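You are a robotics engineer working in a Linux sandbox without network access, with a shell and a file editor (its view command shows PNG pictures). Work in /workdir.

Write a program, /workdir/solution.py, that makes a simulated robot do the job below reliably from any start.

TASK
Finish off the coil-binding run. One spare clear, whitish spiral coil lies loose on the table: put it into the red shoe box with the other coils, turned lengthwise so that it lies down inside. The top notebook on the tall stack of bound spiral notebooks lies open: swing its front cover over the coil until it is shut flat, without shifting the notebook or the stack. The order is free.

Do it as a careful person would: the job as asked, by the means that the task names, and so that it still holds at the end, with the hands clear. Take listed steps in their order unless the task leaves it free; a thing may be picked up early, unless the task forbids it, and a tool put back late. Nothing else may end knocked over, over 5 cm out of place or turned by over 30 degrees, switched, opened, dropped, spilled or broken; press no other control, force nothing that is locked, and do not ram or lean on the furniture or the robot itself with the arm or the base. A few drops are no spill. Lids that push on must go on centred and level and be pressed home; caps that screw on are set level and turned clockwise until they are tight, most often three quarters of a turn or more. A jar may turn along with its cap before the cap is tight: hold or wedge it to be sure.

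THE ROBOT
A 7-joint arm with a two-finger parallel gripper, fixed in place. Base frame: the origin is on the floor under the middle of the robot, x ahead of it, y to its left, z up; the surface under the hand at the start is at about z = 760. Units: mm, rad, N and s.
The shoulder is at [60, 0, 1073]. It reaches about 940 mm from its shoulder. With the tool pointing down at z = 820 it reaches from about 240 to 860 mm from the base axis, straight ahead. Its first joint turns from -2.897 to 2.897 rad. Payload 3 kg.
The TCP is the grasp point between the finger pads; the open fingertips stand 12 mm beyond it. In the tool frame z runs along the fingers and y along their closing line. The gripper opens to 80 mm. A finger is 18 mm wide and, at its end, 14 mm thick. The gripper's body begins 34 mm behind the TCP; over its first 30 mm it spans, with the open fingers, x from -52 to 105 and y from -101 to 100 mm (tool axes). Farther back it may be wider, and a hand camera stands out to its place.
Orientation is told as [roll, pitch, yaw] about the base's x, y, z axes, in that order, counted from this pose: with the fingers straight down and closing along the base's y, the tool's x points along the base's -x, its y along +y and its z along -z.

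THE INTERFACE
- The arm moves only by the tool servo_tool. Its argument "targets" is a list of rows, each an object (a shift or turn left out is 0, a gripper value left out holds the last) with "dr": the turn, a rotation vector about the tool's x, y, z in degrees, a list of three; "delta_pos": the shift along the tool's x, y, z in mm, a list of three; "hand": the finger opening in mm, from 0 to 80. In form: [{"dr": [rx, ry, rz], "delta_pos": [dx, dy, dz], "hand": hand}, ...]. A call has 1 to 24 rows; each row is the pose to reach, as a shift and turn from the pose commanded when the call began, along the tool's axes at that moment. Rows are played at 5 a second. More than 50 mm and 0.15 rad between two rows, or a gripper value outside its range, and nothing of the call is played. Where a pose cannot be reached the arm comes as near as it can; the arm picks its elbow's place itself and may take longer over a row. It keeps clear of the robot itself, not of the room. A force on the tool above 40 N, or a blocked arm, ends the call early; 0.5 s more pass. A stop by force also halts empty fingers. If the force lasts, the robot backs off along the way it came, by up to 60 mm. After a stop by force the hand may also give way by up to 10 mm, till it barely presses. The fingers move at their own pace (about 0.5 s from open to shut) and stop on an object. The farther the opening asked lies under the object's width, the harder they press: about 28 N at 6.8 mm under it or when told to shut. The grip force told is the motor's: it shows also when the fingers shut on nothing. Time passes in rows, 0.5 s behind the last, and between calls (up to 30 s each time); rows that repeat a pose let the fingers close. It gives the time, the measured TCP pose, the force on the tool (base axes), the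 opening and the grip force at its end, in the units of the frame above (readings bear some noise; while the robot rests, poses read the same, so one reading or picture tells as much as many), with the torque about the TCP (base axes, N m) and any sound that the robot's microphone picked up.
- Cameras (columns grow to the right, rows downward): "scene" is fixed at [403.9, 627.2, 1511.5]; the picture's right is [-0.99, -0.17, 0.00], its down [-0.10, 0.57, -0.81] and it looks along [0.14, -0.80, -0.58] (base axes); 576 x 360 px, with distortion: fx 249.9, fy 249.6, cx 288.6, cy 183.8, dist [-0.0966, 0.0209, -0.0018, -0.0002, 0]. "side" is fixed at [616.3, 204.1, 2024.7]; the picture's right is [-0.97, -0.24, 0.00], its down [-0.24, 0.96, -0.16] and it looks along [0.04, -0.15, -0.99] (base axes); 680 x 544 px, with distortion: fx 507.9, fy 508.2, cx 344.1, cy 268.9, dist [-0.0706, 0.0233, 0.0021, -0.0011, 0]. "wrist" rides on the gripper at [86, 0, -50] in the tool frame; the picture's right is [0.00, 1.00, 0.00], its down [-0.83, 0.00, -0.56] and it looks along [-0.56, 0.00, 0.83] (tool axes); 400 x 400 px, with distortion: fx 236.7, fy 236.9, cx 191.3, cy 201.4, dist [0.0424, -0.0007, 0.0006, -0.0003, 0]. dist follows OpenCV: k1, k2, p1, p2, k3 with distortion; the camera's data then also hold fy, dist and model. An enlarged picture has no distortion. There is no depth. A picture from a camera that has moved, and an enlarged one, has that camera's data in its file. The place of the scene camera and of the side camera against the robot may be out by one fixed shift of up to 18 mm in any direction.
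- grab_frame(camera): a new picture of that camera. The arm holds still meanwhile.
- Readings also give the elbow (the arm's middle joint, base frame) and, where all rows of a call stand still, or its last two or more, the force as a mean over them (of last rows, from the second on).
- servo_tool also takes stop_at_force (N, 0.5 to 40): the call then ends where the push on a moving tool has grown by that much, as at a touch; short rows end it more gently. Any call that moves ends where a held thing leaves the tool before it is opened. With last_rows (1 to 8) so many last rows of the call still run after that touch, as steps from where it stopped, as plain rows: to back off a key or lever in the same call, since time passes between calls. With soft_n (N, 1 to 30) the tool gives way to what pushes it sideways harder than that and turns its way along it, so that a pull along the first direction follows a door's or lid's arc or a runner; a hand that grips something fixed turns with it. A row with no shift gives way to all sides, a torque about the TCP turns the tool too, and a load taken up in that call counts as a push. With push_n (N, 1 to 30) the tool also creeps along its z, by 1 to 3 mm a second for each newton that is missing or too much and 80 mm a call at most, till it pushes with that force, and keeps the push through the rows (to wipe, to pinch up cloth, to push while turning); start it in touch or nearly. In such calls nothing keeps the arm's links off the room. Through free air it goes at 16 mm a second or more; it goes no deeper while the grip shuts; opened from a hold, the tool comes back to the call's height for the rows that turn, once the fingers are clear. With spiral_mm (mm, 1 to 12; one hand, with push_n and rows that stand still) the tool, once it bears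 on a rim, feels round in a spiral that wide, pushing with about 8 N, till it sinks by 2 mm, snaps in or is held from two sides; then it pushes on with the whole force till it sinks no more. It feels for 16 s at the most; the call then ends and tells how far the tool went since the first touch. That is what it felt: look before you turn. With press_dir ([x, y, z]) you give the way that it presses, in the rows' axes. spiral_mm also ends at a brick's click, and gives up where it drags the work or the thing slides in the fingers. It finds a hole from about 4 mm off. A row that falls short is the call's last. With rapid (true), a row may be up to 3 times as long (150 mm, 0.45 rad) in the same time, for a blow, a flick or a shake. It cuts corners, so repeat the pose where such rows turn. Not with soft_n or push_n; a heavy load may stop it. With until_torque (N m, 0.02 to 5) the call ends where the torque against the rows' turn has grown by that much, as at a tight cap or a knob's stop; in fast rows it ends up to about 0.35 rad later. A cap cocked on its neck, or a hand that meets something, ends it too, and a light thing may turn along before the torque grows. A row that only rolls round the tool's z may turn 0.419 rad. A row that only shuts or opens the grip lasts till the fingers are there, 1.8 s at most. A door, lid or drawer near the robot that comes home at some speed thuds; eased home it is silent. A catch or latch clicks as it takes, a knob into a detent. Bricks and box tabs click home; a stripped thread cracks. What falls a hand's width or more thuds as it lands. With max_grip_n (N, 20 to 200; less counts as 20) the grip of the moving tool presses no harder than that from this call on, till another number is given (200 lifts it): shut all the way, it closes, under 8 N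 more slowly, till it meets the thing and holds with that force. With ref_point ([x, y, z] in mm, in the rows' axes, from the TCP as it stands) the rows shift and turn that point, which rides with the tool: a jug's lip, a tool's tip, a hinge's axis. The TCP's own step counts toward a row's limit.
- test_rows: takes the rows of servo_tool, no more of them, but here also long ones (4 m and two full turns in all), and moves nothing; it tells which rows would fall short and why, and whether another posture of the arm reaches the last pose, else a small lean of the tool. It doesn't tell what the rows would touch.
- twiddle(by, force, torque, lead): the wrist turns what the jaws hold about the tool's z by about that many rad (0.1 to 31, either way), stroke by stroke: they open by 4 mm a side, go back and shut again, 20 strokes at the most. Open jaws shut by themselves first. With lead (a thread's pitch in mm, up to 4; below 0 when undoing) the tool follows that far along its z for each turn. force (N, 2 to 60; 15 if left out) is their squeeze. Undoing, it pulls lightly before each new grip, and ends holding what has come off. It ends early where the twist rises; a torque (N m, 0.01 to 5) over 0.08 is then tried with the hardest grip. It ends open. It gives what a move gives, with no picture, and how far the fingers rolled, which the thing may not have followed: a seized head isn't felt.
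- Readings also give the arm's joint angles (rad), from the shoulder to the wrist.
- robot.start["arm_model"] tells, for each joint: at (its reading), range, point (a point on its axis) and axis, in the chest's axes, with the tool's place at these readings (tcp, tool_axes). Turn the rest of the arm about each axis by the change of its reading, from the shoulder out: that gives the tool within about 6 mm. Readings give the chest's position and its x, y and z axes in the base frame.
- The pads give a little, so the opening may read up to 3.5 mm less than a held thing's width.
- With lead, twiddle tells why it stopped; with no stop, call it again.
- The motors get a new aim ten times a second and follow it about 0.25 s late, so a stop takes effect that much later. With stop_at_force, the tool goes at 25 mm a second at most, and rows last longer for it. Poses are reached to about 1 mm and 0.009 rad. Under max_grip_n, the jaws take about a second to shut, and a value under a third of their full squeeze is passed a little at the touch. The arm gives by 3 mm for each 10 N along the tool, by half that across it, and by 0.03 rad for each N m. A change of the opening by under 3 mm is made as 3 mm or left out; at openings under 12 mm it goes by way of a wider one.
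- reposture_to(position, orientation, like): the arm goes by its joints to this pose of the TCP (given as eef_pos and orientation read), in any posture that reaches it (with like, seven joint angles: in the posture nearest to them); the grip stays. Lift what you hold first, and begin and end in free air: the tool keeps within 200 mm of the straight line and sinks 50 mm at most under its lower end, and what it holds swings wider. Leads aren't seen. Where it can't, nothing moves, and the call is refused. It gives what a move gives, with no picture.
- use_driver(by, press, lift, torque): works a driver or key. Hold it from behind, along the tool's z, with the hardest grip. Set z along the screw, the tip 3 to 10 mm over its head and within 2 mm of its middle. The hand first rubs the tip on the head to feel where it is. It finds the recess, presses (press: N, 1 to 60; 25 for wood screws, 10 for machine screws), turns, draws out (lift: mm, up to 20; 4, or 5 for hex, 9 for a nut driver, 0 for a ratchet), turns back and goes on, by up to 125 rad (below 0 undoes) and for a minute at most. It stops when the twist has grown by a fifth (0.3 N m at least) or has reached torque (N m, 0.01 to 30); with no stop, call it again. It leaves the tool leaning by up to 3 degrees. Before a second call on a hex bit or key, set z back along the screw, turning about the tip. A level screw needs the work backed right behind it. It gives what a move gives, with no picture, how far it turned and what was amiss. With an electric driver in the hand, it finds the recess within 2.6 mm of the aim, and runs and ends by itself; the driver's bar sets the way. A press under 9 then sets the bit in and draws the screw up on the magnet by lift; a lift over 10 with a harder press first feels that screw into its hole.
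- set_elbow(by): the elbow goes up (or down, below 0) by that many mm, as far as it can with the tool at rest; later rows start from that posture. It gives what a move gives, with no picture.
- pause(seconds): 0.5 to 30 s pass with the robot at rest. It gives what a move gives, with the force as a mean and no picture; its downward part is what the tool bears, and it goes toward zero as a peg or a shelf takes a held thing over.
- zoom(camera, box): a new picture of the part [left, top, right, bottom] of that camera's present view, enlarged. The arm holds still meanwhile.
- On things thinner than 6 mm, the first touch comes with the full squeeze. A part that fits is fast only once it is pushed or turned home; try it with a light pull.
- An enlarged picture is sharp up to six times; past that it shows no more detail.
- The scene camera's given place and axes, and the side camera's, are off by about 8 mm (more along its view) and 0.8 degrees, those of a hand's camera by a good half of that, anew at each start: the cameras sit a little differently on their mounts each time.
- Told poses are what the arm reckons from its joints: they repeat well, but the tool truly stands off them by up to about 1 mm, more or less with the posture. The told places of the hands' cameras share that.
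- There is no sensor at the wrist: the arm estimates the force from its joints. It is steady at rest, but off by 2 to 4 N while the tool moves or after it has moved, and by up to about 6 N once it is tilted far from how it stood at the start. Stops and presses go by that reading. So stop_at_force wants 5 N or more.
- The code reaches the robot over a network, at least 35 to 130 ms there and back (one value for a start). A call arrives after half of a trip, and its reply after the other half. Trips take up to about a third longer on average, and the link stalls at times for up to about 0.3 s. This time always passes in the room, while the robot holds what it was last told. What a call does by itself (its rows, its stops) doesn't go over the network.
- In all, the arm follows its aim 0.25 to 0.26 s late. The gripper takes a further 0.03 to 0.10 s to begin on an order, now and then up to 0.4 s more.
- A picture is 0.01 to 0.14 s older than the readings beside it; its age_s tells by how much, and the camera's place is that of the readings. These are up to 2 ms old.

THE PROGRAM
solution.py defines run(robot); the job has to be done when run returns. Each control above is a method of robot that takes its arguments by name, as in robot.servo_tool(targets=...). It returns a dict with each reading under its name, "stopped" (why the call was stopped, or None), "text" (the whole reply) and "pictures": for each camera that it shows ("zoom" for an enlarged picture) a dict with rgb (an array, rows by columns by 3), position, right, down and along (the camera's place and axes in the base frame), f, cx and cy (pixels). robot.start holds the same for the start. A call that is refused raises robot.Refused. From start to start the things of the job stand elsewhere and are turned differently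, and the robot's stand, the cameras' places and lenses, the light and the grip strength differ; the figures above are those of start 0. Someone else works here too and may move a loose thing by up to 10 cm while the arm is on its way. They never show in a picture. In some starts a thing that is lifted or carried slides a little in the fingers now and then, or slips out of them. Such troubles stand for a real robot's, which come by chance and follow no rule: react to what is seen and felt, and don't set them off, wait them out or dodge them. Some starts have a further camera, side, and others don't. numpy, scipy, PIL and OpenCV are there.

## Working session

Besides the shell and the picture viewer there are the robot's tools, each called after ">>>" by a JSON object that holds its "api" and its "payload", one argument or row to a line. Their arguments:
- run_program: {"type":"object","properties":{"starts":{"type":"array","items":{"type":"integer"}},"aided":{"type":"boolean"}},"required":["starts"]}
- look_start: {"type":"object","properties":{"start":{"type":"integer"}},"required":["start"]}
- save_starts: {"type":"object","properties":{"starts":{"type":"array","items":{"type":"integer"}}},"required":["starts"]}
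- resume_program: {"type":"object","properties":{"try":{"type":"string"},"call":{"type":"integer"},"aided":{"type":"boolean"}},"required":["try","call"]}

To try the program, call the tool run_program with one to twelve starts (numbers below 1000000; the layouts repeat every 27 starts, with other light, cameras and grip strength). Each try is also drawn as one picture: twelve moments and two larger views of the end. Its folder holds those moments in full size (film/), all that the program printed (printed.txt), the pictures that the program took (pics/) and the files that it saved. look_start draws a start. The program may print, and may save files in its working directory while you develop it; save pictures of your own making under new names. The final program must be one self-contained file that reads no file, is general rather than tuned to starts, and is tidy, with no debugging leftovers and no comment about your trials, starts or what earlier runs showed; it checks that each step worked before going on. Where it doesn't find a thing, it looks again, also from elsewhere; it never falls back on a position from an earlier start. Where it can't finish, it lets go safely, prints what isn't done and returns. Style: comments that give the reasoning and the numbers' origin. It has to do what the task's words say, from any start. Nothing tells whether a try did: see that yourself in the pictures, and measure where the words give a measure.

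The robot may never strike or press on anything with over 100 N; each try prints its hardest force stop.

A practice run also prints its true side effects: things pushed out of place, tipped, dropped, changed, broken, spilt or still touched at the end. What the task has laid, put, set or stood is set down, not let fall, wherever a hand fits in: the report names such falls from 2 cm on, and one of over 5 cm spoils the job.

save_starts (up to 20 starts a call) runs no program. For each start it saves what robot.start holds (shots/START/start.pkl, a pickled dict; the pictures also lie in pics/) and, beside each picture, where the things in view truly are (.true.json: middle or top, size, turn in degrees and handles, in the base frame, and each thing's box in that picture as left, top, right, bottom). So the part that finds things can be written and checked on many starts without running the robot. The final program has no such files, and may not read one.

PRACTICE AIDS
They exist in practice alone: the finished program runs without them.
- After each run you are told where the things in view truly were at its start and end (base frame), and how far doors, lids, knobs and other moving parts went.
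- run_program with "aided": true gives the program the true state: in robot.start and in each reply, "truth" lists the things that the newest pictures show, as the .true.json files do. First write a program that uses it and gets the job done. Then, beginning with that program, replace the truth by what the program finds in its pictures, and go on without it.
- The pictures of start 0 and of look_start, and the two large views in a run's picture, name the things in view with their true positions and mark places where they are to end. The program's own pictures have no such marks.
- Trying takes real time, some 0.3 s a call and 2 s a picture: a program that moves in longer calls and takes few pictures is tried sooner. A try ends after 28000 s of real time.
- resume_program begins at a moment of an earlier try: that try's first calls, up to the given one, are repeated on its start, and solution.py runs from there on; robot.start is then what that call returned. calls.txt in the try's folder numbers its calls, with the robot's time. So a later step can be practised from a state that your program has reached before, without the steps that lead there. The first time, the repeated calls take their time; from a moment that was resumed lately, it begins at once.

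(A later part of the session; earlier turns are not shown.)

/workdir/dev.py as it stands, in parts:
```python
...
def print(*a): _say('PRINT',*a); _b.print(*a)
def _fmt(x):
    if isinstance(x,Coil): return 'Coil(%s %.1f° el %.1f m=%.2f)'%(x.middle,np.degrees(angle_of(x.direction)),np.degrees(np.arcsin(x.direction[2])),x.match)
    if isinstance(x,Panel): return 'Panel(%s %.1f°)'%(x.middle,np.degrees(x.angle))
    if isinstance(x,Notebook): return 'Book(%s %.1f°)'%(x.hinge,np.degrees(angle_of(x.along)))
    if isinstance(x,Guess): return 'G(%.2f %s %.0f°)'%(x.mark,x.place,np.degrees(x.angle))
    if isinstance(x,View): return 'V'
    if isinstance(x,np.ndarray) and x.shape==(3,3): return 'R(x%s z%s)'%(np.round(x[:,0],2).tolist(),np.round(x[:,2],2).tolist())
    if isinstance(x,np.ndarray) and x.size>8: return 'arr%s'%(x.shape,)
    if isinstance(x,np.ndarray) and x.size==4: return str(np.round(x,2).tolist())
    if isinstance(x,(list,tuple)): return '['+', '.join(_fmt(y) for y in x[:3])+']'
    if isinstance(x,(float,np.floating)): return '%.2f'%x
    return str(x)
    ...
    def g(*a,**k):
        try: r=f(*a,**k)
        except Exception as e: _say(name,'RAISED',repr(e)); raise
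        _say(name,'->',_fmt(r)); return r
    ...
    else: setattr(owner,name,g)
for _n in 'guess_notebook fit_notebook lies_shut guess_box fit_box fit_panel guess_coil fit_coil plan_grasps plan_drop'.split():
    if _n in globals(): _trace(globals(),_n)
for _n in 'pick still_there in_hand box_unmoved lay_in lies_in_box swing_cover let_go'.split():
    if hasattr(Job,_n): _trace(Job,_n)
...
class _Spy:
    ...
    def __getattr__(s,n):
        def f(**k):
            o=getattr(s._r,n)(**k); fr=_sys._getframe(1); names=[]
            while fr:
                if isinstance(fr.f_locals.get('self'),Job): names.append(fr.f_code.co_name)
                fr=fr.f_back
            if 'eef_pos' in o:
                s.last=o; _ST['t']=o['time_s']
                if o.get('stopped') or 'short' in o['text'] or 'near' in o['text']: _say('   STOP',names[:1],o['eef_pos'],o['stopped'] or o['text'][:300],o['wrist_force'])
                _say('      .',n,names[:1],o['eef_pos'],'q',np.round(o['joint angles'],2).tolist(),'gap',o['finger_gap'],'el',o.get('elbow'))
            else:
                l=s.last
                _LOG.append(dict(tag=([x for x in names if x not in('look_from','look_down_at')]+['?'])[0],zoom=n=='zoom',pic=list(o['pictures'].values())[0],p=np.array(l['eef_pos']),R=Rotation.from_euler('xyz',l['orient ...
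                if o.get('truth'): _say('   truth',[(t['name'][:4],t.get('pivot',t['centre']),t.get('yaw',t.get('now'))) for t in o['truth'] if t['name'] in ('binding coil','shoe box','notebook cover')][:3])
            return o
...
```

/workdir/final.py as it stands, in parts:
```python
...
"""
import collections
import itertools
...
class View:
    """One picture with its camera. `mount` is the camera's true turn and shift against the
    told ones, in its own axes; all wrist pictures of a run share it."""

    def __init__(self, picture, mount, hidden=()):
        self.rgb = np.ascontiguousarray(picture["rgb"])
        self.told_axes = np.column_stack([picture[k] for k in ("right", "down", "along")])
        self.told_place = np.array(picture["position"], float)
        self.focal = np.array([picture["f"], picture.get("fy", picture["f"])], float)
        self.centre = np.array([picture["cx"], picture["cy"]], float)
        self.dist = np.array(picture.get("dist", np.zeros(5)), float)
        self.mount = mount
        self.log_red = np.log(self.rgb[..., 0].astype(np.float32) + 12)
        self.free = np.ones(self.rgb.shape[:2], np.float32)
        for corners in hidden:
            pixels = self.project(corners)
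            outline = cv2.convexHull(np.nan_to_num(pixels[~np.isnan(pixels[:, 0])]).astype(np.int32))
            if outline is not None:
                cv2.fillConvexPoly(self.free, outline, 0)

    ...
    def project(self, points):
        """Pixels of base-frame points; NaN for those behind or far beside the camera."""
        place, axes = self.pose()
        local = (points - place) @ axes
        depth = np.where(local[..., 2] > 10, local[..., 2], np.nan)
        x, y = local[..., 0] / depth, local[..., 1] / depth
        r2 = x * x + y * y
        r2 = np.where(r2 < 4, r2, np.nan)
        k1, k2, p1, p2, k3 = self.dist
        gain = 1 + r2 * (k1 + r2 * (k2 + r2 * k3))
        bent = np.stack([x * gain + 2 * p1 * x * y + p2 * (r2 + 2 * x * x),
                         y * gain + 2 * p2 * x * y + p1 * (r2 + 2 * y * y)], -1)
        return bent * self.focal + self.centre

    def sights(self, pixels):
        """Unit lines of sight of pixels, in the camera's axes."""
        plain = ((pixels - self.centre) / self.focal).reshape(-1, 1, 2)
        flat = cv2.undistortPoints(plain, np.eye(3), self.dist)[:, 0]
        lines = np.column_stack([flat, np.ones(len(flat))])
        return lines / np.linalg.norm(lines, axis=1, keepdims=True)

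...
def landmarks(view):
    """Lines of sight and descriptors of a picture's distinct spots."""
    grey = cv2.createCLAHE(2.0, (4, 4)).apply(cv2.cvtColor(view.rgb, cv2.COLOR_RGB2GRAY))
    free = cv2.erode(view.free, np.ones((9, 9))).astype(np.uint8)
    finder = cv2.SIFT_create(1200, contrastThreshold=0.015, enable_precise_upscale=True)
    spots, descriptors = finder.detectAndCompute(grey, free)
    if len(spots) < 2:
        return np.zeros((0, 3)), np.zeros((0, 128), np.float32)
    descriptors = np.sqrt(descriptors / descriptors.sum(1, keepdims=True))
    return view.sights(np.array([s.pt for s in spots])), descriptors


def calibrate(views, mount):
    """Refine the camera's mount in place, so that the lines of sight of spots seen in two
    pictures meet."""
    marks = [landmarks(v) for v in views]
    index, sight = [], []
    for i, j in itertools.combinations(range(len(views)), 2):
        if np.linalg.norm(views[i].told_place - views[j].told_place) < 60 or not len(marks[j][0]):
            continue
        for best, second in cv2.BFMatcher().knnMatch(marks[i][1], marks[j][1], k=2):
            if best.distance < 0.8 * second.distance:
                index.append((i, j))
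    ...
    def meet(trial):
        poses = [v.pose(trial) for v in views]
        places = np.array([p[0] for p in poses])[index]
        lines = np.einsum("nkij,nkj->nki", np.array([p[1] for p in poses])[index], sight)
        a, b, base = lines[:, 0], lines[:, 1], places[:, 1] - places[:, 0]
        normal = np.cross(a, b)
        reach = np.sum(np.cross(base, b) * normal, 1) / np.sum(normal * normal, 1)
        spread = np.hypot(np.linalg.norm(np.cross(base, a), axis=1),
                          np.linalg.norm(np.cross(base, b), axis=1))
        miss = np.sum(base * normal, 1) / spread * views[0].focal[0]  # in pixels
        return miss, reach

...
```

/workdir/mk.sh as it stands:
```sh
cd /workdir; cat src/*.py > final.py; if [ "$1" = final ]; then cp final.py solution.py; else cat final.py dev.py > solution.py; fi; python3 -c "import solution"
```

```bash
cd /workdir && cp -r src src_old1 && cat > src/a_head.py <<'EOF'
"""Shut the open notebook on the tall stack, then lay the loose coil in the shoe box.

The notebook comes first because its open cover overhangs the way to the coil. Everything is
measured with the wrist camera, which gets close and is there in every room. It has no depth,
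so models of known size are fitted to pictures from several places. Lengths are in mm and
places in the base frame; the sizes of the things are their measured ones.
"""
import collections
import itertools

import cv2
import numpy as np
from scipy import ndimage, optimize
from scipy.spatial.transform import Rotation

UP = np.array([0.0, 0.0, 1.0])
SHOULDER = np.array([60.0, 0.0, 1073.0])


EOF
cat > src/b_geom.py <<'EOF'
# ---- Geometry

def unit(v):
    v = np.asarray(v, float)
    return v / np.linalg.norm(v)


def turn(axis, angle):
    return Rotation.from_rotvec(unit(axis) * angle).as_matrix()


def heading(angle):
    return np.array([np.cos(angle), np.sin(angle), 0.0])


def angle_of(v):
    return np.arctan2(v[1], v[0])


def bearing(p):
    return angle_of(p - SHOULDER)


def wrap(angle):
    return (angle + np.pi) % (2 * np.pi) - np.pi


def at_height(p, z):
    return np.array([p[0], p[1], z])


def on_sight(eye, points, z):
    """Where the lines from an eye through points reach the height z."""
    sights = points - eye
    return eye + sights * ((z - eye[..., 2]) / sights[:, 2])[:, None]


def tool_axes(z, y):
    """Tool axes (as columns) with the fingers along z, closing as nearly along y as can be."""
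    z = unit(z)
    y = unit(y - z * (y @ z))
    return np.column_stack([np.cross(y, z), y, z])


def climb(score, start, steps):
    """The parameters near a start that score highest, to a tenth of the first steps."""
    size = len(start)
    best = optimize.minimize(
        lambda x: -score(start + x * steps), np.zeros(size), method="Nelder-Mead",
        options={"initial_simplex": np.eye(size + 1, size, -1), "xatol": 0.1, "fatol": np.inf})
    return start + best.x * steps


EOF
cat > src/c_view.py <<'EOF'
# ---- Pictures

class View:
    """One picture with its camera. `mount` is the camera's true turn and shift against the
    told ones, in its own axes; all views share it. `hidden` are hulls that block the view."""

    def __init__(self, picture, mount, hidden=()):
        self.rgb = np.ascontiguousarray(picture["rgb"])
        self.told_axes = np.column_stack([picture[k] for k in ("right", "down", "along")])
        self.told_place = np.array(picture["position"], float)
        self.focal = np.array([picture["f"], picture.get("fy", picture["f"])], float)
        self.centre = np.array([picture["cx"], picture["cy"]], float)
        self.dist = np.array(picture.get("dist", np.zeros(5)), float)
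        self.mount = mount
        # Whitish wire stands out most in red, and in a log whatever the light's strength.
        self.log_red = np.log(self.rgb[..., 0].astype(np.float32) + 12)
        self.free = np.ones(self.rgb.shape[:2], np.float32)
        for corners in hidden:
            pixels = self.project(corners)
            pixels = pixels[np.isfinite(pixels[:, 0])].astype(np.int32)
            if len(pixels):
                cv2.fillConvexPoly(self.free, cv2.convexHull(pixels), 0)

    def pose(self, mount=None):
        mount = self.mount if mount is None else mount
        return (self.told_place + self.told_axes @ mount[3:],
                self.told_axes @ Rotation.from_rotvec(mount[:3]).as_matrix())

    def project(self, points):
        """Pixels of base-frame points; NaN for those behind or far beside the camera."""
        place, axes = self.pose()
        local = (points - place) @ axes
        depth = np.where(local[..., 2] > 10, local[..., 2], np.nan)
        x, y = local[..., 0] / depth, local[..., 1] / depth
        r2 = x * x + y * y
        r2 = np.where(r2 < 4, r2, np.nan)
        k1, k2, p1, p2, k3 = self.dist
        gain = 1 + r2 * (k1 + r2 * (k2 + r2 * k3))
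        bent = np.stack([x * gain + 2 * p1 * x * y + p2 * (r2 + 2 * x * x),
                         y * gain + 2 * p2 * x * y + p1 * (r2 + 2 * y * y)], -1)
        return bent * self.focal + self.centre

    def sights(self, pixels):
        """Unit lines of sight of pixels, in the camera's axes."""
        plain = ((pixels - self.centre) / self.focal).reshape(-1, 1, 2)
        flat = cv2.undistortPoints(plain, np.eye(3), self.dist)[:, 0]
        lines = np.column_stack([flat, np.ones(len(flat))])
        return lines / np.linalg.norm(lines, axis=1, keepdims=True)

    def sample(self, image, points):
        """An image's values at a 2-D array of base-frame points, and which are in view."""
        pixels = np.nan_to_num(self.project(points), nan=-9).astype(np.float32)
        values = cv2.remap(image, pixels, None, cv2.INTER_LINEAR)
        return values, cv2.remap(self.free, pixels, None, cv2.INTER_LINEAR) > 0.99


def finger_hulls(place, axes, gap):
    """Corners of two hulls that hold the fingers (18 by 14 at the tip) with 3 mm to spare."""
    hulls = []
    for side in (-1, 1):
        corners = [(x, side * (gap / 2 + y), z) for x in (-13, 13)
                   for y, z in ((-3, 15), (17, 15), (-3, -12), (34, -36), (8, -36))]
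        hulls.append(place + np.array(corners) @ axes.T)
    return hulls


def landmarks(view):
    """Lines of sight and descriptors of a picture's distinct spots."""
    grey = cv2.createCLAHE(2.0, (4, 4)).apply(cv2.cvtColor(view.rgb, cv2.COLOR_RGB2GRAY))
    free = cv2.erode(view.free, np.ones((9, 9))).astype(np.uint8)
    finder = cv2.SIFT_create(1200, contrastThreshold=0.015, enable_precise_upscale=True)
    spots, descriptors = finder.detectAndCompute(grey, free)
    if len(spots) < 2:
        return np.zeros((0, 3)), np.zeros((0, 128), np.float32)
    descriptors = np.sqrt(descriptors / descriptors.sum(1, keepdims=True))
    return view.sights(np.array([s.pt for s in spots])), descriptors


def calibrate(views, mount):
    """Refine the camera's mount in place, so that the lines of sight of spots seen in two
    pictures meet. As told, it is too far out for a 42 mm opening round a 30 mm coil."""
    marks = [landmarks(v) for v in views]
    index, sight = [], []
    for i, j in itertools.combinations(range(len(views)), 2):
        if np.linalg.norm(views[i].told_place - views[j].told_place) < 60 or not len(marks[j][0]):
            continue
        for best, second in cv2.BFMatcher().knnMatch(marks[i][1], marks[j][1], k=2):
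            if best.distance < 0.8 * second.distance:
                index.append((i, j))
                sight.append((marks[i][0][best.queryIdx], marks[j][0][best.trainIdx]))
    if len(index) < 50:
        return
    index, sight = np.array(index), np.array(sight)

    def meet(trial):
        """By how many pixels each pair of lines misses, and how far away."""
        poses = [v.pose(trial) for v in views]
        places = np.array([p[0] for p in poses])[index]
        lines = np.einsum("nkij,nkj->nki", np.array([p[1] for p in poses])[index], sight)
        a, b, base = lines[:, 0], lines[:, 1], places[:, 1] - places[:, 0]
        normal = np.cross(a, b)
        reach = np.sum(np.cross(base, b) * normal, 1) / np.sum(normal * normal, 1)
        spread = np.hypot(np.linalg.norm(np.cross(base, a), axis=1),
                          np.linalg.norm(np.cross(base, b), axis=1))
        return np.sum(base * normal, 1) / spread * views[0].focal[0], reach

    likely = np.repeat([0.008, 4.5], 3)  # the mount's stated error, rad and mm
    for gate, noise in ((8, 1.5), (2.5, 0.5), (1.2, 0.3)):  # false pairs drop out step by step
        miss, reach = meet(mount)
        good = (np.abs(miss) < gate) & (reach > 150) & (reach < 1500)
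        fit = optimize.least_squares(lambda m: np.r_[meet(m * likely)[0][good] / noise, 2 * m],
                                     mount / likely, loss="soft_l1")
        mount[:] = fit.x * likely


EOF
cat > src/d_find.py <<'EOF'
# ---- Finding shapes on level planes

def paleness(view):
    """The weakest colour channel, 1 for the picture's white: high on paper, low on the blue
    table top and on printed covers."""
    weakest = view.rgb.min(2).astype(np.float32)
    return np.minimum(weakest / max(np.percentile(weakest, 98), 120), 1).astype(np.float32)


def warmth(view, channel=0):
    """Log of red (or of another channel) over blue, whatever the brightness: about -1 on the
    table top, 0 on card."""
    rgb = view.rgb.astype(np.float32) + 8
    return np.log(rgb[..., channel] / rgb[..., 2])


def plan(middle, half, step, z):
    """A square of points on a level plane: x along the columns, y along the rows."""
    line = np.arange(-half, half + step / 2, step)
    x, y = np.meshgrid(middle[0] + line, middle[1] + line)
    return np.dstack([x, y, np.full_like(x, z)])


def lay_out(views, measure, points):
    """Each view's image of a measure, laid on a plane; NaN where the view does not show it."""
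    samples = [view.sample(measure(view), points) for view in views]
    return np.array([np.where(seen, values, np.nan) for values, seen in samples])


Guess = collections.namedtuple("Guess", "place angle mark", defaults=(0.0, 0.0))


def scan(layer, points, rate, turn_step, keep=1):
    """Try a pattern at every place and turn of a plan. `rate(mean)` gives its marks, where
    mean(u0, u1, v0, v1) is the layer's mean over that patch of the pattern (NaN if most of it
    is unseen). Returns the best separate guesses, with the angle of u."""
    size, step = len(layer), points[0, 1, 0] - points[0, 0, 0]
    seen = ~np.isnan(layer)
    both = np.dstack([np.where(seen, layer, 0), seen]).astype(np.float32)
    best, best_angle = np.full(layer.shape, -9.0, np.float32), np.zeros(layer.shape)
    margin = int(260 / step)  # half the largest pattern
    for degrees in np.arange(0, 180, turn_step):
        spin = cv2.getRotationMatrix2D((size / 2 - 0.5,) * 2, float(degrees), 1)
        padded = cv2.copyMakeBorder(cv2.warpAffine(both, spin, (size, size)), *[margin] * 4, 0)
        sums = cv2.integral(padded, sdepth=cv2.CV_64F)

        def mean(*patch):
            u0, u1, v0, v1 = (int(np.floor(p / step + 1)) + margin for p in patch)
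            total = (sums[v1:v1 + size, u1:u1 + size] - sums[v0:v0 + size, u1:u1 + size]
                     - sums[v1:v1 + size, u0:u0 + size] + sums[v0:v0 + size, u0:u0 + size])
            enough = total[..., 1] > 0.4 * (u1 - u0) * (v1 - v0)
            return np.where(enough, total[..., 0] / np.maximum(total[..., 1], 1e-6), np.nan)

        marks = np.nan_to_num(rate(mean), nan=-9).astype(np.float32)
        marks = cv2.warpAffine(marks, spin, (size, size), borderValue=-9,
                               flags=cv2.INTER_NEAREST | cv2.WARP_INVERSE_MAP)
        best_angle[marks > best] = np.radians(degrees)
        best = np.maximum(best, marks)
    guesses = []
    for _ in range(keep):
        spot = np.unravel_index(best.argmax(), best.shape)
        guesses.append(Guess(points[spot], best_angle[spot], best[spot]))
        best[np.linalg.norm(points - points[spot], axis=2) < 150] = -9
    return guesses


def border(mean, a, b, near, far):
    """Means of four strips that lie `near` to `far` outside a rectangle of half sizes a, b."""
    return np.array([mean(a + near, a + far, -b, b), mean(-a - far, -a - near, -b, b),
                     mean(-a, a, b + near, b + far), mean(-a, a, -b - far, -b - near)])


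class Panel:
    """A level rectangle; `size` runs along u, then v."""

    def __init__(self, middle, angle, size):
        self.middle, self.angle, self.size = np.array(middle, float), float(angle), size
        self.u, self.v = heading(angle), heading(angle + np.pi / 2)

    def sides(self):
        """Each side's outward direction, its distance from the middle and its length."""
        a, b = self.size
        return (self.u, a / 2, b), (self.v, b / 2, a), (-self.u, a / 2, b), (-self.v, b / 2, a)

    def distance(self, points):
        """How far points lie outside it, seen from above."""
        offset = np.abs((points - self.middle) @ np.column_stack([self.u, self.v]))
        return np.linalg.norm(np.maximum(offset - np.array(self.size) / 2, 0), axis=-1)

    def inside(self, margin, step):
        """A grid of points on it, with u along the columns."""
        u, v = np.meshgrid(*(np.arange(margin - s / 2, s / 2 - margin, step) for s in self.size))
        return self.middle + u[..., None] * self.u + v[..., None] * self.v


def fit_panel(views, measure, panel, least_fall, reaches=(20, 10, 5, 3), keep_height=False):
    """Fit a panel to the edges where a measure falls on leaving it, looking ever less far
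    around. Returns it with the share of each side that lies on such an edge (NaN if unseen)."""
    images = [measure(view) for view in views]
    for reach in reaches:
        offsets = np.arange(-reach - 2, reach + 2.1, 0.5)
        found, side_of, eye, tried = [], [], [], np.zeros(4)
        for view, image in zip(views, images):
            for side, (out, distance, length) in enumerate(panel.sides()):
                along = np.arange(8 - length / 2, length / 2 - 7, 5.0)
                edge = panel.middle + out * distance + along[:, None] * np.cross(UP, out)
                values, seen = view.sample(image, edge[:, None] + offsets[:, None] * out)
                smooth = ndimage.gaussian_filter(values, (0.7, 1.5))
                fall = np.where(seen[:, :-8] & seen[:, 8:], smooth[:, :-8] - smooth[:, 8:], 0)
                shown = seen[:, len(offsets) // 2 - 4] & seen[:, len(offsets) // 2 + 4]
                clear = shown & (fall.max(1) > least_fall)
                tried[side] += shown.sum()
                found.append((edge + offsets[4:-4][fall.argmax(1), None] * out)[clear])
                side_of += [side] * clear.sum()
                eye += [view.pose()[0]] * clear.sum()
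        if len(side_of) < 12:
            return panel, np.zeros(4)
        found, side_of, eye = np.concatenate(found), np.array(side_of), np.array(eye)

        def moved(change):
            shift = change[:3] * (1, 1, not keep_height)
            return Panel(panel.middle + shift, panel.angle + change[3] / 150, panel.size)

        def misses(change):
            trial = moved(change)
            out, distance, _ = (np.array(part)[side_of] for part in zip(*trial.sides()))
            points = on_sight(eye, found, trial.middle[2])
            return np.sum((points - trial.middle) * out, 1) - distance

        fit = optimize.least_squares(lambda c: np.r_[misses(c), 0.02 * c], np.zeros(4),
                                     loss="cauchy", f_scale=reach / 4)
        on_edge = np.bincount(side_of, np.abs(misses(fit.x)) < 2.5, 4)
        panel = moved(fit.x)
    return panel, np.where(tried >= 8, on_edge / np.maximum(tried, 1), np.nan)


def unmoved(view, measure, panel, least_fall):
    """Whether a picture shows a panel's edges within 6 mm of where they were."""
    seen, edges = fit_panel([view], measure, panel, least_fall, (10, 5, 3), keep_height=True)
    return (np.any(edges > 0.45) and np.linalg.norm(seen.middle - panel.middle) < 6
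            and abs(seen.angle - panel.angle) < 0.03)


EOF
cat > src/e1_book.py <<'EOF'
# ---- Finding the notebook

LEAF = (200.0, 275.0)  # a notebook leaf, across and along the binding
LEAF_OFFSET = 105.0    # from the binding's axis to the middle of a leaf
LEAF_DROP = 8.0        # the open cover lies this far under that axis, the shut one as far over it
LEAF_EDGE = 0.08       # the least fall in paleness from a leaf to the leaves under it


class Notebook:
    """`hinge` is the middle of the binding's axis, `along` runs along it away from the robot
    and `outward` from it across the open cover."""

    def __init__(self, hinge, outward):
        self.hinge, self.outward = hinge, outward
        self.along = np.cross(outward, UP) * np.sign(np.cross(outward, UP) @ (hinge - SHOULDER))
        to_cover = LEAF_OFFSET * outward - LEAF_DROP * UP
        self.cover = Panel(hinge + to_cover, angle_of(outward), LEAF)
        self.page = Panel(hinge - to_cover, angle_of(outward), LEAF)


def guess_notebook(views, table, middle=(150, 0), half=1200):
    """Places where a raised, level patch as big as two leaves is white from everywhere, with
    a darker binding down its middle."""
    a, b = LEAF_OFFSET + LEAF[0] / 2, LEAF[1] / 2

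    def rate(mean):
        inside = np.min([mean(u, u + 175, v, v + 130) for u in (5 - a, a - 180)
                         for v in (5 - b, b - 135)], 0)
        around = border(mean, a, b, 8, 40)
        around = np.where(np.isnan(around), 0.7 * inside, around)
        binding = mean(-10, 10, -b, b)
        return inside - around.mean(0) + 0.5 * (inside - binding)

    guesses = []
    for height in range(150, 360, 25):  # any stack that is taller than the shoe box
        points = plan(middle, half, 8, table + height)
        guesses += scan(np.fmin.reduce(lay_out(views, paleness, points)), points, rate, 6)
    return sorted(guesses, key=lambda guess: -guess.mark)


def fit_notebook(views, guess):
    """The open notebook near a guess, or None. The cover is the lower leaf, by the thickness
    of the pages."""
    leaves = [Panel(guess.place + side * heading(guess.angle), guess.angle, LEAF)
              for side in (-LEAF_OFFSET, LEAF_OFFSET)]
    fits = [fit_panel(views, paleness, leaf, LEAF_EDGE, (30, 20, 10, 5, 3)) for leaf in leaves]
    (cover, edges), (page, _) = sorted(fits, key=lambda fit: fit[0].middle[2])
    apart = cover.middle - page.middle
    side_by_side = abs(abs(apart @ cover.u) - 2 * LEAF_OFFSET) < 20
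    if np.all(edges > 0.5) and side_by_side and -30 < apart[2] < -6:
        outward = cover.u * np.sign(apart @ cover.u)
        return Notebook(cover.middle - LEAF_OFFSET * outward + LEAF_DROP * UP, outward)
    return None


def lies_shut(views, book):
    """Whether a printed face lies flat where the white page was. Two pictures laid on that
    plane agree only if the print is within a few mm of it."""
    layers = lay_out(views, paleness, book.page.inside(20, 2))
    first, second = layers[:, np.isfinite(layers).all(0)]
    return (len(first) > layers[0].size / 2 and np.median(first) < 0.7
            and np.corrcoef(first, second)[0, 1] > 0.8)


EOF
cat > src/e2_coil.py <<'EOF'
# ---- Finding the coil

COIL_LENGTH, COIL_HALF = 287.0, 15.0  # its length and half its outer width
COIL_RADIUS, COIL_PITCH = 13.9, 9.69  # of the wire's middle line, a right-handed helix
CLEAR_MATCH = 0.17                    # a coil matches that helix by 0.25 to 0.4, print by under 0.1


class Coil:
    """A straight coil; `match` tells how clearly pictures showed its turns there."""

    def __init__(self, middle, direction, match=0.0):
        self.middle, self.direction, self.match = np.array(middle, float), unit(direction), match

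    def ends(self):
        return self.middle + np.outer((-0.5, 0.5), self.direction * COIL_LENGTH)

    def across(self):
        """The level direction across it, then the upward one."""
        side = unit(np.cross(UP, self.direction))
        return np.array([side, np.cross(self.direction, side)])


def coil_through(points):
    return Coil(points.mean(0), points[1] - points[0])


def wire(view):
    """How far things up to 8 pixels wide stand out brightly."""
    return np.minimum(cv2.morphologyEx(view.log_red, cv2.MORPH_TOPHAT, np.ones((9, 9))), 1)


def glints(view):
    """The same for a coil too far off to show its turns, but only on the blue table top."""
    rgb = np.log(cv2.GaussianBlur(view.rgb.astype(np.float32), (0, 0), 0.7) + 12)
    ground = cv2.morphologyEx(rgb, cv2.MORPH_OPEN, np.ones((13, 13)))
    on_blue = np.clip((ground[..., 2] - ground[..., 0] - 0.15) / 0.15, 0, 1)
    return np.minimum(rgb[..., 0] - ground[..., 0], 0.6) * on_blue


def band(length, pick_side):
    """A pattern for scan: a band as wide as a coil that is bright all over, unlike a paper
    strip, and brighter than that one of its sides which `pick_side` picks."""
    def rate(mean):
        inside = np.min([mean(u, u + length / 4, v, v + 12)
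                         for u in np.arange(-2, 2) * length / 4 for v in (-12, 0)], 0)
        return inside - pick_side(*(mean(-length / 2, length / 2, v, v + 16) for v in (-38, 22)))
    return rate


def guess_coil(views, table):
    """Places where a coil may lie on the table, those that show a helix first."""
    points = plan((150, 0), 900, 4, table + COIL_HALF)
    layers = lay_out(views, glints, points)
    layer = np.ma.masked_invalid(layers).mean(0).filled(np.nan)
    guesses = scan(layer, points, band(280, np.fmax), 3, keep=4)
    return sorted(guesses, key=lambda g: -fit_coil(views, Coil(g.place, heading(g.angle)), 12).match)


def winding(view, coil, beyond=0):
    """Brightness on the coil's surface, weighed against its helix. Gives ten places to a turn
    along it, for each a complex number whose angle is the helix's roll, and the share of that
    ring which is in view."""
    along = np.arange(-COIL_LENGTH / 2 - beyond, COIL_LENGTH / 2 + beyond, COIL_PITCH / 10)
    around = np.linspace(0, 2 * np.pi, 20, endpoint=False)
    ring = COIL_RADIUS * np.column_stack([np.cos(around), np.sin(around)]) @ coil.across()
    surface = coil.middle + along[:, None, None] * coil.direction + ring
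    values, seen = view.sample(view.log_red, surface)
    seen = ndimage.minimum_filter1d(seen, 11, axis=0)
    ripple = np.clip((values - ndimage.uniform_filter1d(values, 10, axis=0)) / 0.2, -1, 1) * seen
    helix = np.exp(1j * (2 * np.pi * along[:, None] / COIL_PITCH - around))
    return along, (ripple * helix).mean(1), seen.mean(1)


def helix_match(views, coil):
    """How clearly the pictures show a helix on the part of a coil that is in view. Fewer than
    8 turns could match by chance, so they count for less."""
    windings = [winding(view, coil) for view in views]
    return np.mean([abs(signal.sum()) / max(seen.sum(), 80) for _, signal, seen in windings])


def fit_coil(views, coil, reach, in_depth=False):
    """Shift each end of a coil sideways by up to about `reach`, and `in_depth` also up or
    down, until its turns match best; then slide it lengthwise to where the turns end."""
    ways = coil.across()[:1 + in_depth]

    def moved(shifts):
        return coil_through(coil.ends() + shifts.reshape(-1, 2).T @ ways)

    def score(shifts):
        return helix_match(views, moved(shifts))

    grid = itertools.product(np.arange(-reach, reach + 1, 6.0), repeat=2)
    start = max((np.pad(shifts, (0, 2 * in_depth)) for shifts in grid), key=score)
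    coil = moved(climb(score, start, 3))

    agreement = shown = 0
    for view in views:
        along, signal, seen = winding(view, coil, beyond=70)
        inner = np.abs(along) < COIL_LENGTH / 2
        agreement += np.real(signal * np.exp(-1j * np.angle(signal[inner].sum())))
        shown += seen
    if (shown[inner] > 0.3).sum() < 60:
        return coil
    # Each place votes for being coil by how far it exceeds 40 % of the coil's own level.
    level = agreement[inner].sum() / shown[inner].sum()
    votes = np.convolve(agreement - 0.4 * level * shown, np.ones(inner.sum()), "same")
    votes = np.where(np.abs(along) < 70, votes - 1e-3 * level * np.abs(along), -np.inf)
    slide = along[votes.argmax()]
    covered = np.flatnonzero((np.abs(along - slide) < COIL_LENGTH / 2) & (shown > 0.3))
    match = min(agreement[third].sum() / max(shown[third].sum(), 1)
                for third in np.array_split(covered, 3))
    return Coil(coil.middle + slide * coil.direction, coil.direction, match)


def pale_coils(close_ups, table, middle):
    """The pale coils around a place, at any height and slope, since one that has fallen may
    lean on something. A band in one picture leaves only the heights of its ends open, and the
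    size of the turns and the other picture settle those."""
    points = plan(middle, 300, 3, table + 80)
    heights = np.array(list(itertools.product(table + np.arange(COIL_HALF, 220, 10), repeat=2)))
    coils = []
    for view in close_ups:
        eye = view.pose()[0]
        for guess in scan(lay_out([view], wire, points)[0], points, band(200, np.fmin), 3, keep=2):
            line = guess.place + np.outer((-90, 90), heading(guess.angle))
            coil = max((coil_through(on_sight(eye, line, z)) for z in heights),
                       key=lambda trial: helix_match(close_ups, trial))
            for _ in range(2):
                coil = fit_coil(close_ups, coil, 6, in_depth=True)
            coils.append(coil)
    return sorted((coil for coil in coils if coil.match > CLEAR_MATCH), key=lambda c: -c.match)


def clutter(views, points, coil):
    """Where on a plan above the table no picture shows the table top through it. The top's
    colour is taken from beside the coil."""
    layers = np.stack([lay_out(views, lambda view: warmth(view, k), points) for k in (0, 1)], -1)
    offset = points - coil.middle
    aside = np.abs(offset @ coil.across()[0])
    near = (aside < 70) & (np.abs(offset @ coil.direction) < COIL_LENGTH / 2)
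    table_colour = np.nanmedian(layers[:, near].reshape(-1, 2), 0)
    bare = (np.abs(layers - table_colour) < (0.3, 0.12)).all(-1).any(0) | (near & (aside < 22))
    return ndimage.binary_opening(~bare, np.ones((5, 5)))  # paper strips are narrower


EOF
cat > src/e3_box.py <<'EOF'
# ---- Finding the box

BOX = (315.0, 185.0)  # the shoe box's rim, outside
BOX_HEIGHT, BOX_WALL = 112.0, 3.0
BOX_EDGE = 0.2        # the least fall in cardness at the rim


def cardness(view):
    """0 on the box's bare inside and rim, falling towards its red outside and the table."""
    return -np.minimum(np.abs(warmth(view) - 0.2), 0.9)


def guess_box(views, table, middle=(150, 0), half=900):
    """Places at rim height where a frame of bare card of the box's size has table around it.
    One side may have the floor behind it, which has the colour of card."""
    points = plan(middle, half, 6, table + BOX_HEIGHT)
    a, b = BOX[0] / 2, BOX[1] / 2

    def rate(mean):
        falls = border(mean, a, b, -21, -3) - border(mean, a, b, 3, 21)
        return np.sort(np.nan_to_num(falls), 0)[:3].mean(0)

    return scan(np.fmin.reduce(lay_out(views, cardness, points)), points, rate, 4, keep=3)


def fit_box(views, guess):
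    """The box's rim near a guess, or None. Pictures give its height to about 4 mm, so the
    guess's height is kept unless they clearly contradict it."""
    free, edges = fit_panel(views, cardness, Panel(guess.place, guess.angle, BOX), BOX_EDGE)
    if np.sum(edges > 0.5) < 3:
        return None
    if abs(free.middle[2] - guess.place[2]) > 12:
        return free
    start = Panel(at_height(free.middle, guess.place[2]), free.angle, BOX)
    return fit_panel(views, cardness, start, BOX_EDGE, (5, 3), keep_height=True)[0]


def pale_wire_in(box, close_ups):
    """How much pale wire lies on the box's floor in each quarter of its length."""
    points = box.inside(5, 1)[:, 12:-13] - (BOX_HEIGHT - 1.5 * COIL_HALF) * UP
    amount = 0
    for view in close_ups:
        values, seen = view.sample(view.log_red, points)
        narrow = cv2.morphologyEx(values, cv2.MORPH_TOPHAT, np.ones((1, 11)))
        # The gaps in dark coils are narrow too, but no brighter than the floor at large.
        bright = np.minimum(narrow, values - np.median(values)) * seen
        amount += np.maximum(bright - 0.1, 0).sum(0).reshape(4, -1).mean(1)
    return amount


def is_inside(coil, box, below_rim):
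    ends = coil.ends()
    return np.all(box.distance(ends) == 0) and ends[:, 2].max() < box.middle[2] - below_rim


EOF
cat > src/g_arm.py <<'EOF'
# ---- The arm

class Trouble(Exception):
    """A step did not work out."""


CAMERA = np.array([86.0, 0.0, -50.0])  # the wrist camera, in tool axes
CAMERA_TILT = np.radians(34.2)         # between its line of sight and the fingers
BODY = 34.0                            # from the TCP back to the gripper's body
TOUCH = 6                              # N; the force estimate is off by up to 4 N in motion


def wrist_twist(place, axes):
    """How far the last joint is from the middle of its range, where the tool's yaw is 45
    degrees left of its bearing. It can go 2.8 rad either way."""
    return wrap(angle_of(axes[:, 1]) - np.pi / 2 - bearing(place) - np.pi / 4)


def camera_pose(eye, target, yaw):
    """The tool pose that shows a target 14 degrees over the picture's middle, which is the
    middle of the part that the fingers leave free."""
    sight = unit(target - eye)
    right = tool_axes(sight, heading(yaw + np.pi / 2))[:, 1]
    axes = tool_axes(turn(right, CAMERA_TILT - np.radians(14)) @ sight, right)
    return eye - axes @ CAMERA, axes


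class Arm:
    def __init__(self, robot):
        self.robot = robot
        self.mount = np.zeros(6)
        self.read(robot.start)

    def read(self, reply):
        self.place = np.array(reply["eef_pos"], float)
        self.axes = Rotation.from_euler("xyz", reply["orientation"]).as_matrix() * (-1, 1, -1)
        self.gap = reply["finger_gap"]
        return reply.get("stopped")

    def follow(self, poses, step=40, hand=None, **options):
        """Go through poses in straight lines, within a row's limits of 50 mm and 0.15 rad.
        Returns why the arm stopped early, or None."""
        rows, place, axes = [], self.place, self.axes
        for goal, goal_axes in poses:
            spin = Rotation.from_matrix(axes.T @ goal_axes).as_rotvec()
            count = int(max(np.linalg.norm(goal - place) / step, np.linalg.norm(spin) / 0.12)) + 1
            for part in np.arange(1, count + 1) / count:
                rows.append((place + (goal - place) * part,
                             axes @ Rotation.from_rotvec(spin * part).as_matrix()))
            place, axes = goal, goal_axes
        for first in range(0, len(rows), 24):
            targets = [self.row(*pose, hand) for pose in rows[first:first + 24]]
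            stopped = self.read(self.robot.servo_tool(targets=targets, **options))
            if stopped:
                return stopped
        return None

    def row(self, place, axes, hand):
        row = {"delta_pos": ((place - self.place) @ self.axes).tolist(),
               "dr": Rotation.from_matrix(self.axes.T @ axes).as_rotvec(degrees=True).tolist()}
        return row if hand is None else {**row, "hand": hand}

    def sweep(self, poses, **options):
        """Go through poses in free air, where any stop means trouble."""
        stopped = self.follow(poses, **options)
        if stopped:
            raise Trouble(stopped)

    def go(self, place, axes=None, **options):
        """Move in free air. A wide turn is split, so that it keeps to the wrist's range."""
        axes = self.axes if axes is None else axes
        swing = (wrist_twist(place, axes) - wrist_twist(self.place, self.axes)
                 + wrap(bearing(place) - bearing(self.place)))
        halfway = ((self.place + place) / 2, turn(UP, swing / 2) @ self.axes)
        self.sweep([halfway, (place, axes)] if abs(swing) > 2.5 else [(place, axes)], **options)

    def rise(self, height):
        if self.place[2] < height:
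            self.go(at_height(self.place, height))

    def feel(self, place, axes=None):
        """Move slowly towards a place until something is touched. Returns the distance left.
        A stop may be the noise of the force estimate, so it counts once it repeats."""
        axes = self.axes if axes is None else axes
        for _ in range(4):
            before = self.place
            stopped = self.follow([(place, axes)], stop_at_force=TOUCH)
            if not stopped or np.linalg.norm(self.place - before) < 4:
                break
        return np.linalg.norm(place - self.place)

    def grip(self, opening):
        """The gentlest grip there is, 20 N, carries the coil; it takes 7 rows to close."""
        self.read(self.robot.servo_tool(targets=[{"hand": opening}] * 7, max_grip_n=20))

    def lift_elbow(self):
        """The elbow drifts sideways over long moves; high up it is clear of the stack."""
        self.read(self.robot.set_elbow(by=200))

    def picture(self):
        picture = self.robot.grab_frame(camera="wrist")["pictures"]["wrist"]
        return View(picture, self.mount, finger_hulls(self.place, self.axes, self.gap))

    def close_up(self):
        """An enlarged picture around the spot that camera_pose aims at."""
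        picture = self.robot.zoom(camera="wrist", box=[70, 20, 310, 260])["pictures"]["zoom"]
        return View(picture, self.mount)


EOF
cat > src/h_plan.py <<'EOF'
# ---- Poses of the hand

FORK = 44.0  # finger opening round the cover: it rests on one finger and is never squeezed


def cover_pose(book, angle, finger, out=0.0):
    """The tool pose that forks the cover's near outer corner when it is `angle` degrees from
    open. `finger` is where the corner lies between the fingers, from 1 (on the one that lifts
    it) to -1 (on the one that lowers it); `out` draws the fork off the cover's edge."""
    axis = np.cross(book.outward, UP)
    swing = turn(axis, np.radians(angle))
    corner = (book.hinge - LEAF[1] / 2 * book.along
              + swing @ ((LEAF_OFFSET + LEAF[0] / 2 + out) * book.outward - LEAF_DROP * UP))
    # Over the upright cover the fingers point down and 30 degrees away from the robot. The hand
    # rolls only two thirds as far as the cover, so its wide body stays off the stack.
    left = np.cross(UP, book.along)
    upright = tool_axes(book.along * np.sin(np.pi / 6) - UP * np.cos(np.pi / 6), left)
    axes = turn(axis, np.radians(angle - 90) * 2 / 3) @ upright
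    # The fingertips reach some 25 mm over the corner, which allows for 10 mm of error.
    in_fork = (8, finger * FORK / 2 * (left @ book.outward), -16)
    return corner + 5 * swing @ book.outward - axes @ in_fork, axes


GRIP_OFFSET = 100.0    # from the coil's middle to where it is held
GRIP_DEPTH = 7.0       # the coil's axis lies this far beyond the TCP, as the table allows
SLOPE = np.radians(9)  # of the coil against the tool's x, so that its far end is set down first
ROLL = np.radians(23)  # the hand is wider than the box; rolled this far, one end of it dips in

Hold = collections.namedtuple("Hold", "depth slope aside skew", defaults=(0.0, 0.0))


def held_coil(place, axes, hold):
    """The coil in a hand at this pose."""
    direction = axes @ (np.cos(hold.slope), hold.skew, np.sin(hold.slope))
    return Coil(place + axes @ (0, hold.aside, hold.depth) + GRIP_OFFSET * direction, direction)


def fit_hold(view, place, axes):
    """How the coil lies in the fingers, or None if the picture does not show it there."""
    def score(hold):
        return helix_match([view], held_coil(place, axes, Hold(*hold)))

    grid = itertools.product(range(3, 20, 4), np.arange(-0.5, 1.2, 0.04), (-3, 0, 3), (0,))
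    starts = sorted(grid, key=score)[-3:]
    best = max((climb(score, np.array(s), np.array([3, 0.02, 2, 0.02])) for s in starts), key=score)
    return Hold(*best) if score(best) > CLEAR_MATCH else None


def leaning(direction, toward, roll):
    """Tool axes with x along a direction and the fingers rolled `toward` one side of down."""
    z = toward * np.sin(roll) + unit(direction * direction[2] - UP) * np.cos(roll)
    return tool_axes(z, np.cross(z, direction))


def crowding(place, axes, book):
    """A cost that passes 1 where the wrist, 230 mm behind the TCP and some 70 mm thick on
    each side, comes within 125 mm of the tall stack."""
    wrist = place + axes @ (25, 0, -230)
    return np.exp((125 - book.page.distance(wrist)) / 15) if book else 0


def plan_grasps(coil, views, table, box, book):
    """Tool poses (on the coil's axis) that take it near one end: the best first, then ever
    safer ones. Leaning the hand raises one end of its wide body over whatever stands beside the
    coil, but makes the grip shallower."""
    points = plan(coil.middle, 300, 5, table + 45)
    tops = np.where(clutter(views, points, coil), table + 60, -np.inf)  # about a pile of books
    for panel in (box, book.page) if book else (box,):
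        tops[panel.distance(points) == 0] = panel.middle[2]
    x, y = np.meshgrid(np.arange(-55, 106, 10.0), np.arange(-100, 101, 10.0))
    underside = np.column_stack([x.ravel(), y.ravel(), np.full(x.size, -BODY - GRIP_DEPTH)])
    options = []
    for sign, degrees in itertools.product((1, -1), (0, 13, -13, 20, -20)):
        direction = sign * coil.direction
        if direction[2] > 0.15:
            continue  # the low end of a leaning coil may be out of reach in the box
        place = coil.middle - GRIP_OFFSET * direction
        axes = leaning(direction, sign * coil.across()[0], np.radians(degrees))
        axes = axes @ turn((0, 1, 0), SLOPE)
        body = place + underside @ axes.T
        column, row = np.round((body - points[0, 0])[:, :2].T / 5).astype(int)
        risk = np.sum(np.exp((tops[row, column] - body[:, 2]) / 25)) / 18
        risk += crowding(place, axes, book)
        twist = abs(wrist_twist(place, axes))
        options.append((risk + (degrees / 13) ** 2 + (twist / 1.9) ** 6, risk, twist, place, axes))
    chain = []
    for _, risk, twist, place, axes in sorted(options, key=lambda option: option[0]):
        if not chain or (risk < chain[-1][0] and twist < 2.6):
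            chain.append((risk, place, axes))
    return [grasp[1:] for grasp in chain]


def plan_drop(box, book):
    """The hand's pose with the coil as low in the box as the rim allows."""
    options = []
    for direction, toward in itertools.product((box.u, -box.u), (box.v, -box.v)):
        axes = leaning(direction, toward, ROLL)
        # The gripper's body is lopsided: its +y end needs the hand nearer to the wall.
        from_wall = 38.0 if axes[:, 1] @ toward < 0 else 44.0
        # The far end is aimed a quarter of the way across, between the first two coils.
        far = COIL_LENGTH / 2 + GRIP_OFFSET
        skew = (BOX[1] / 4 - from_wall + far * np.sin(SLOPE) * np.sin(ROLL)) / far
        axes = turn(np.cross(toward, direction), skew) @ axes
        sunk = (BODY + GRIP_DEPTH + from_wall * np.sin(ROLL)) / np.cos(ROLL)
        # The coil has 22 mm of play lengthwise; the body needs 15 of them at the held end.
        place = (box.middle - (GRIP_OFFSET - 4) * direction - sunk * UP - GRIP_DEPTH * axes[:, 2]
                 + (BOX[1] / 2 - BOX_WALL - from_wall) * toward)
        # Within 500 mm of the robot, fingers that point away from it straighten the wrist.
        outward = heading(bearing(place))
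        straight = max(toward @ outward, 0) * np.exp((500 - (place - SHOULDER) @ outward) / 80)
        cost = (wrist_twist(place, axes) / 1.7) ** 6 + straight + crowding(place, axes, book)
        options.append((cost, place, axes))
    return min(options, key=lambda option: option[0])[1:]


EOF
cat > src/i_job.py <<'EOF'
# ---- The job

class Job:
    def __init__(self, robot):
        self.arm = Arm(robot)
        self.table = 760.0  # as told; the box's rim checks it
        self.views, self.overview = [], []
        self.book = self.box = self.hold = None

    # Looking

    def look_from(self, stations, enlarged=False):
        """Pictures from each (eye, target, yaw), and enlarged ones if asked for. The first 16
        or so are enough to calibrate the mount."""
        views, close_ups = [], []
        for station in stations:
            self.arm.go(*camera_pose(*station))
            views.append(self.arm.picture())
            if enlarged:
                close_ups.append(self.arm.close_up())
        if len(self.views) < 16:
            self.views += views
            calibrate(self.views, self.arm.mount)
        return (views, close_ups) if enlarged else views

    def survey(self, spread):
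        """Three pictures outward and three downward, `spread` rad to either side."""
        self.arm.rise(self.table + 450)
        side = 1 if self.arm.place[1] > 0 else -1
        foot = at_height(SHOULDER, self.table)
        self.overview = self.look_from([
            (foot + 320 * heading(0.55 * k * side) + 620 * UP,
             foot + reach * heading(spread * k * side) + height * UP, spread * k * side)
            for reach, height, order in ((760, 150, (1, 0, -1)), (430, 0, (-1, 0, 1)))
            for k in order])

    def look_down_at(self, target):
        """Two pictures and two close-ups from 520 mm over the table, above all that is on it."""
        self.arm.rise(self.table + 300)
        angle = bearing(target)
        reach = np.clip((target - SHOULDER) @ heading(angle), 320, 560)
        eye = at_height(SHOULDER, self.table + 520) + reach * heading(angle)
        return self.look_from([(eye + 70 * side * heading(angle + np.pi / 2), target,
                                angle + 0.3 + 0.5 * side) for side in (-1, 1)], enlarged=True)

    def search(self, name, guess, measure, last_seen=None):
        """Measure a thing where it last was, else where the overview suggests, else where new
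        and wider surveys do."""
        found = None if last_seen is None else measure(Guess(last_seen))
        for spread in (None, 0.8, 1.3):
            if found:
                break
            if spread:
                self.survey(spread)
            if self.overview:
                found = next(filter(None, map(measure, guess(self.overview, self.table)[:2])), None)
        if not found:
            raise Trouble(f"{name} was not found")
        return found

    # The notebook

    def look_along(self, target, along, sides):
        """Pictures of a place on the stack from its near side, which the arm can reach."""
        left = np.cross(UP, along)
        return self.look_from([
            (target - along * (260 + 70 * abs(side)) + left * 130 * side
             + UP * (290 + 40 * abs(side)), target, angle_of(along) - 0.35 * side)
            for side in sides])

    def measure_notebook(self, guess):
        for _ in range(2):
            along = heading(guess.angle + np.pi / 2)
            along *= np.sign(along @ (guess.place - SHOULDER))
            target = at_height(guess.place, max(guess.place[2], self.table + 240))
            views = self.look_along(target, along, (-1, 0, 1))
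            guess = guess_notebook(views, self.table, guess.place, 480)[0]
            book = fit_notebook(views, guess)
            if book or guess.mark < 0.3:  # an open notebook marks about 0.7
                return book
        return None

    def swing_cover(self):
        """Slide the open fingers over the cover's corner, raise it on one finger and, past the
        upright, let it down on the other. That puts next to no force on the notebook."""
        arm, book = self.arm, self.book
        centred = 0.36  # with the corner there, the slanting cover clears both fingers alike
        arm.lift_elbow()
        place, axes = cover_pose(book, 0, centred, out=60)
        arm.go(place + 120 * UP, axes, hand=FORK)
        unmoved(arm.picture(), paleness, book.cover, LEAF_EDGE)
        arm.go(place, axes)
        if arm.feel(*cover_pose(book, 0, centred)) > 5:
            arm.go(place, axes)
            raise Trouble("the fingers did not pass round the cover")
        arm.sweep([cover_pose(book, angle, np.clip((95 - angle) / 20, -1, 1))
                   for angle in range(0, 131, 5)])
        arm.sweep([cover_pose(book, angle, -1) for angle in np.arange(132.5, 173, 2.5)])
        # Only the finger's own thickness is left under the cover when it slides out.
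        arm.sweep([cover_pose(book, angle, -1, out)
                   for angle, out in ((173, 10), (175, 22), (175, 45))], step=5)
        arm.go(arm.place + 130 * UP, hand=80)

    def shut_notebook(self):
        for _ in range(3):
            self.book = self.search("the open notebook", guess_notebook, self.measure_notebook)
            try:
                self.swing_cover()
            except Trouble as trouble:
                print(f"Swinging the cover: {trouble}.")
                self.arm.rise(self.book.hinge[2] + 250)
            views = self.look_along(self.book.page.middle, self.book.along, (-1, 1))
            if lies_shut(views, self.book):
                return
        raise Trouble("the cover did not stay shut")

    # The coil

    def measure_box(self, guess):
        for _ in range(2):
            views, close_ups = self.look_down_at(guess.place)
            guess = guess_box(views, self.table, guess.place, 360)[0]
            box = fit_box(views, guess)
            if box:
                return box, close_ups
            if guess.mark < 0.15:  # the box marks about 0.6
                break
        return None

    def find_box(self):
        """Measure the box anew. Returns close-ups of it."""
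        last_seen = self.box.middle if self.box else None
        self.box, close_ups = self.search("the shoe box", guess_box, self.measure_box, last_seen)
        self.table = self.box.middle[2] - BOX_HEIGHT
        return close_ups

    def loose_coil(self, close_ups, middle):
        """The coil near a place that neither lies in the box nor binds a notebook, or None.
        Even on top of the others, a coil in the box is 60 mm under the rim."""
        for coil in pale_coils(close_ups, self.table, middle):
            bound = self.book and self.book.page.distance(coil.middle) < 2 * COIL_HALF
            if not bound and not is_inside(coil, self.box, 45):
                return coil
        return None

    def measure_coil(self, guess):
        views, close_ups = self.look_down_at(guess.place)
        coil = self.loose_coil(close_ups, guess.place)
        if coil and abs(coil.direction[2]) < 0.05:  # no more slope than the fit's own error
            coil = Coil(coil.middle, at_height(coil.direction, 0))
        return coil and (coil, views)

    def still_there(self, coil):
        """Whether the coil lies within the 6 mm that the open fingers leave on each side."""
        seen = fit_coil([self.arm.picture()], coil, 6)
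        offset = seen.middle - coil.middle
        return (seen.match > CLEAR_MATCH and abs(offset @ coil.direction) < 8
                and np.linalg.norm(np.cross(offset, coil.direction)) < 5
                and abs(seen.direction @ coil.direction) > np.cos(0.04))

    def pick(self, coil, views):
        """Take the coil near one end. False if it is not where it was seen or got away."""
        arm = self.arm
        arm.lift_elbow()
        for place, axes in plan_grasps(coil, views, self.table, self.box, self.book):
            fingers = axes[:, 2]
            above = place - 220 * fingers
            arm.go(above, axes, hand=42)
            # It may be moved while the hand is on its way, so look again on the way down.
            if not self.still_there(coil):
                return False
            arm.go(place - 110 * fingers)
            there = self.still_there(coil)
            if there and arm.feel(place - 45 * fingers) < 5:
                there = self.still_there(coil)
                # The fingertips meet the table at about GRIP_DEPTH; an earlier stop is the body
                # on something else, and the next grasp leans further away from it.
                if there and arm.feel(place - 3 * fingers) < GRIP_DEPTH + 5:
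                    arm.go(arm.place - 1.5 * fingers)
                    arm.grip(0)
                    if abs(arm.gap - 2 * COIL_RADIUS) < 4:
                        self.hold = Hold(GRIP_DEPTH, SLOPE)
                        arm.go(arm.place - 40 * fingers, step=20)
                        return True
                    arm.grip(42)
                    there = False
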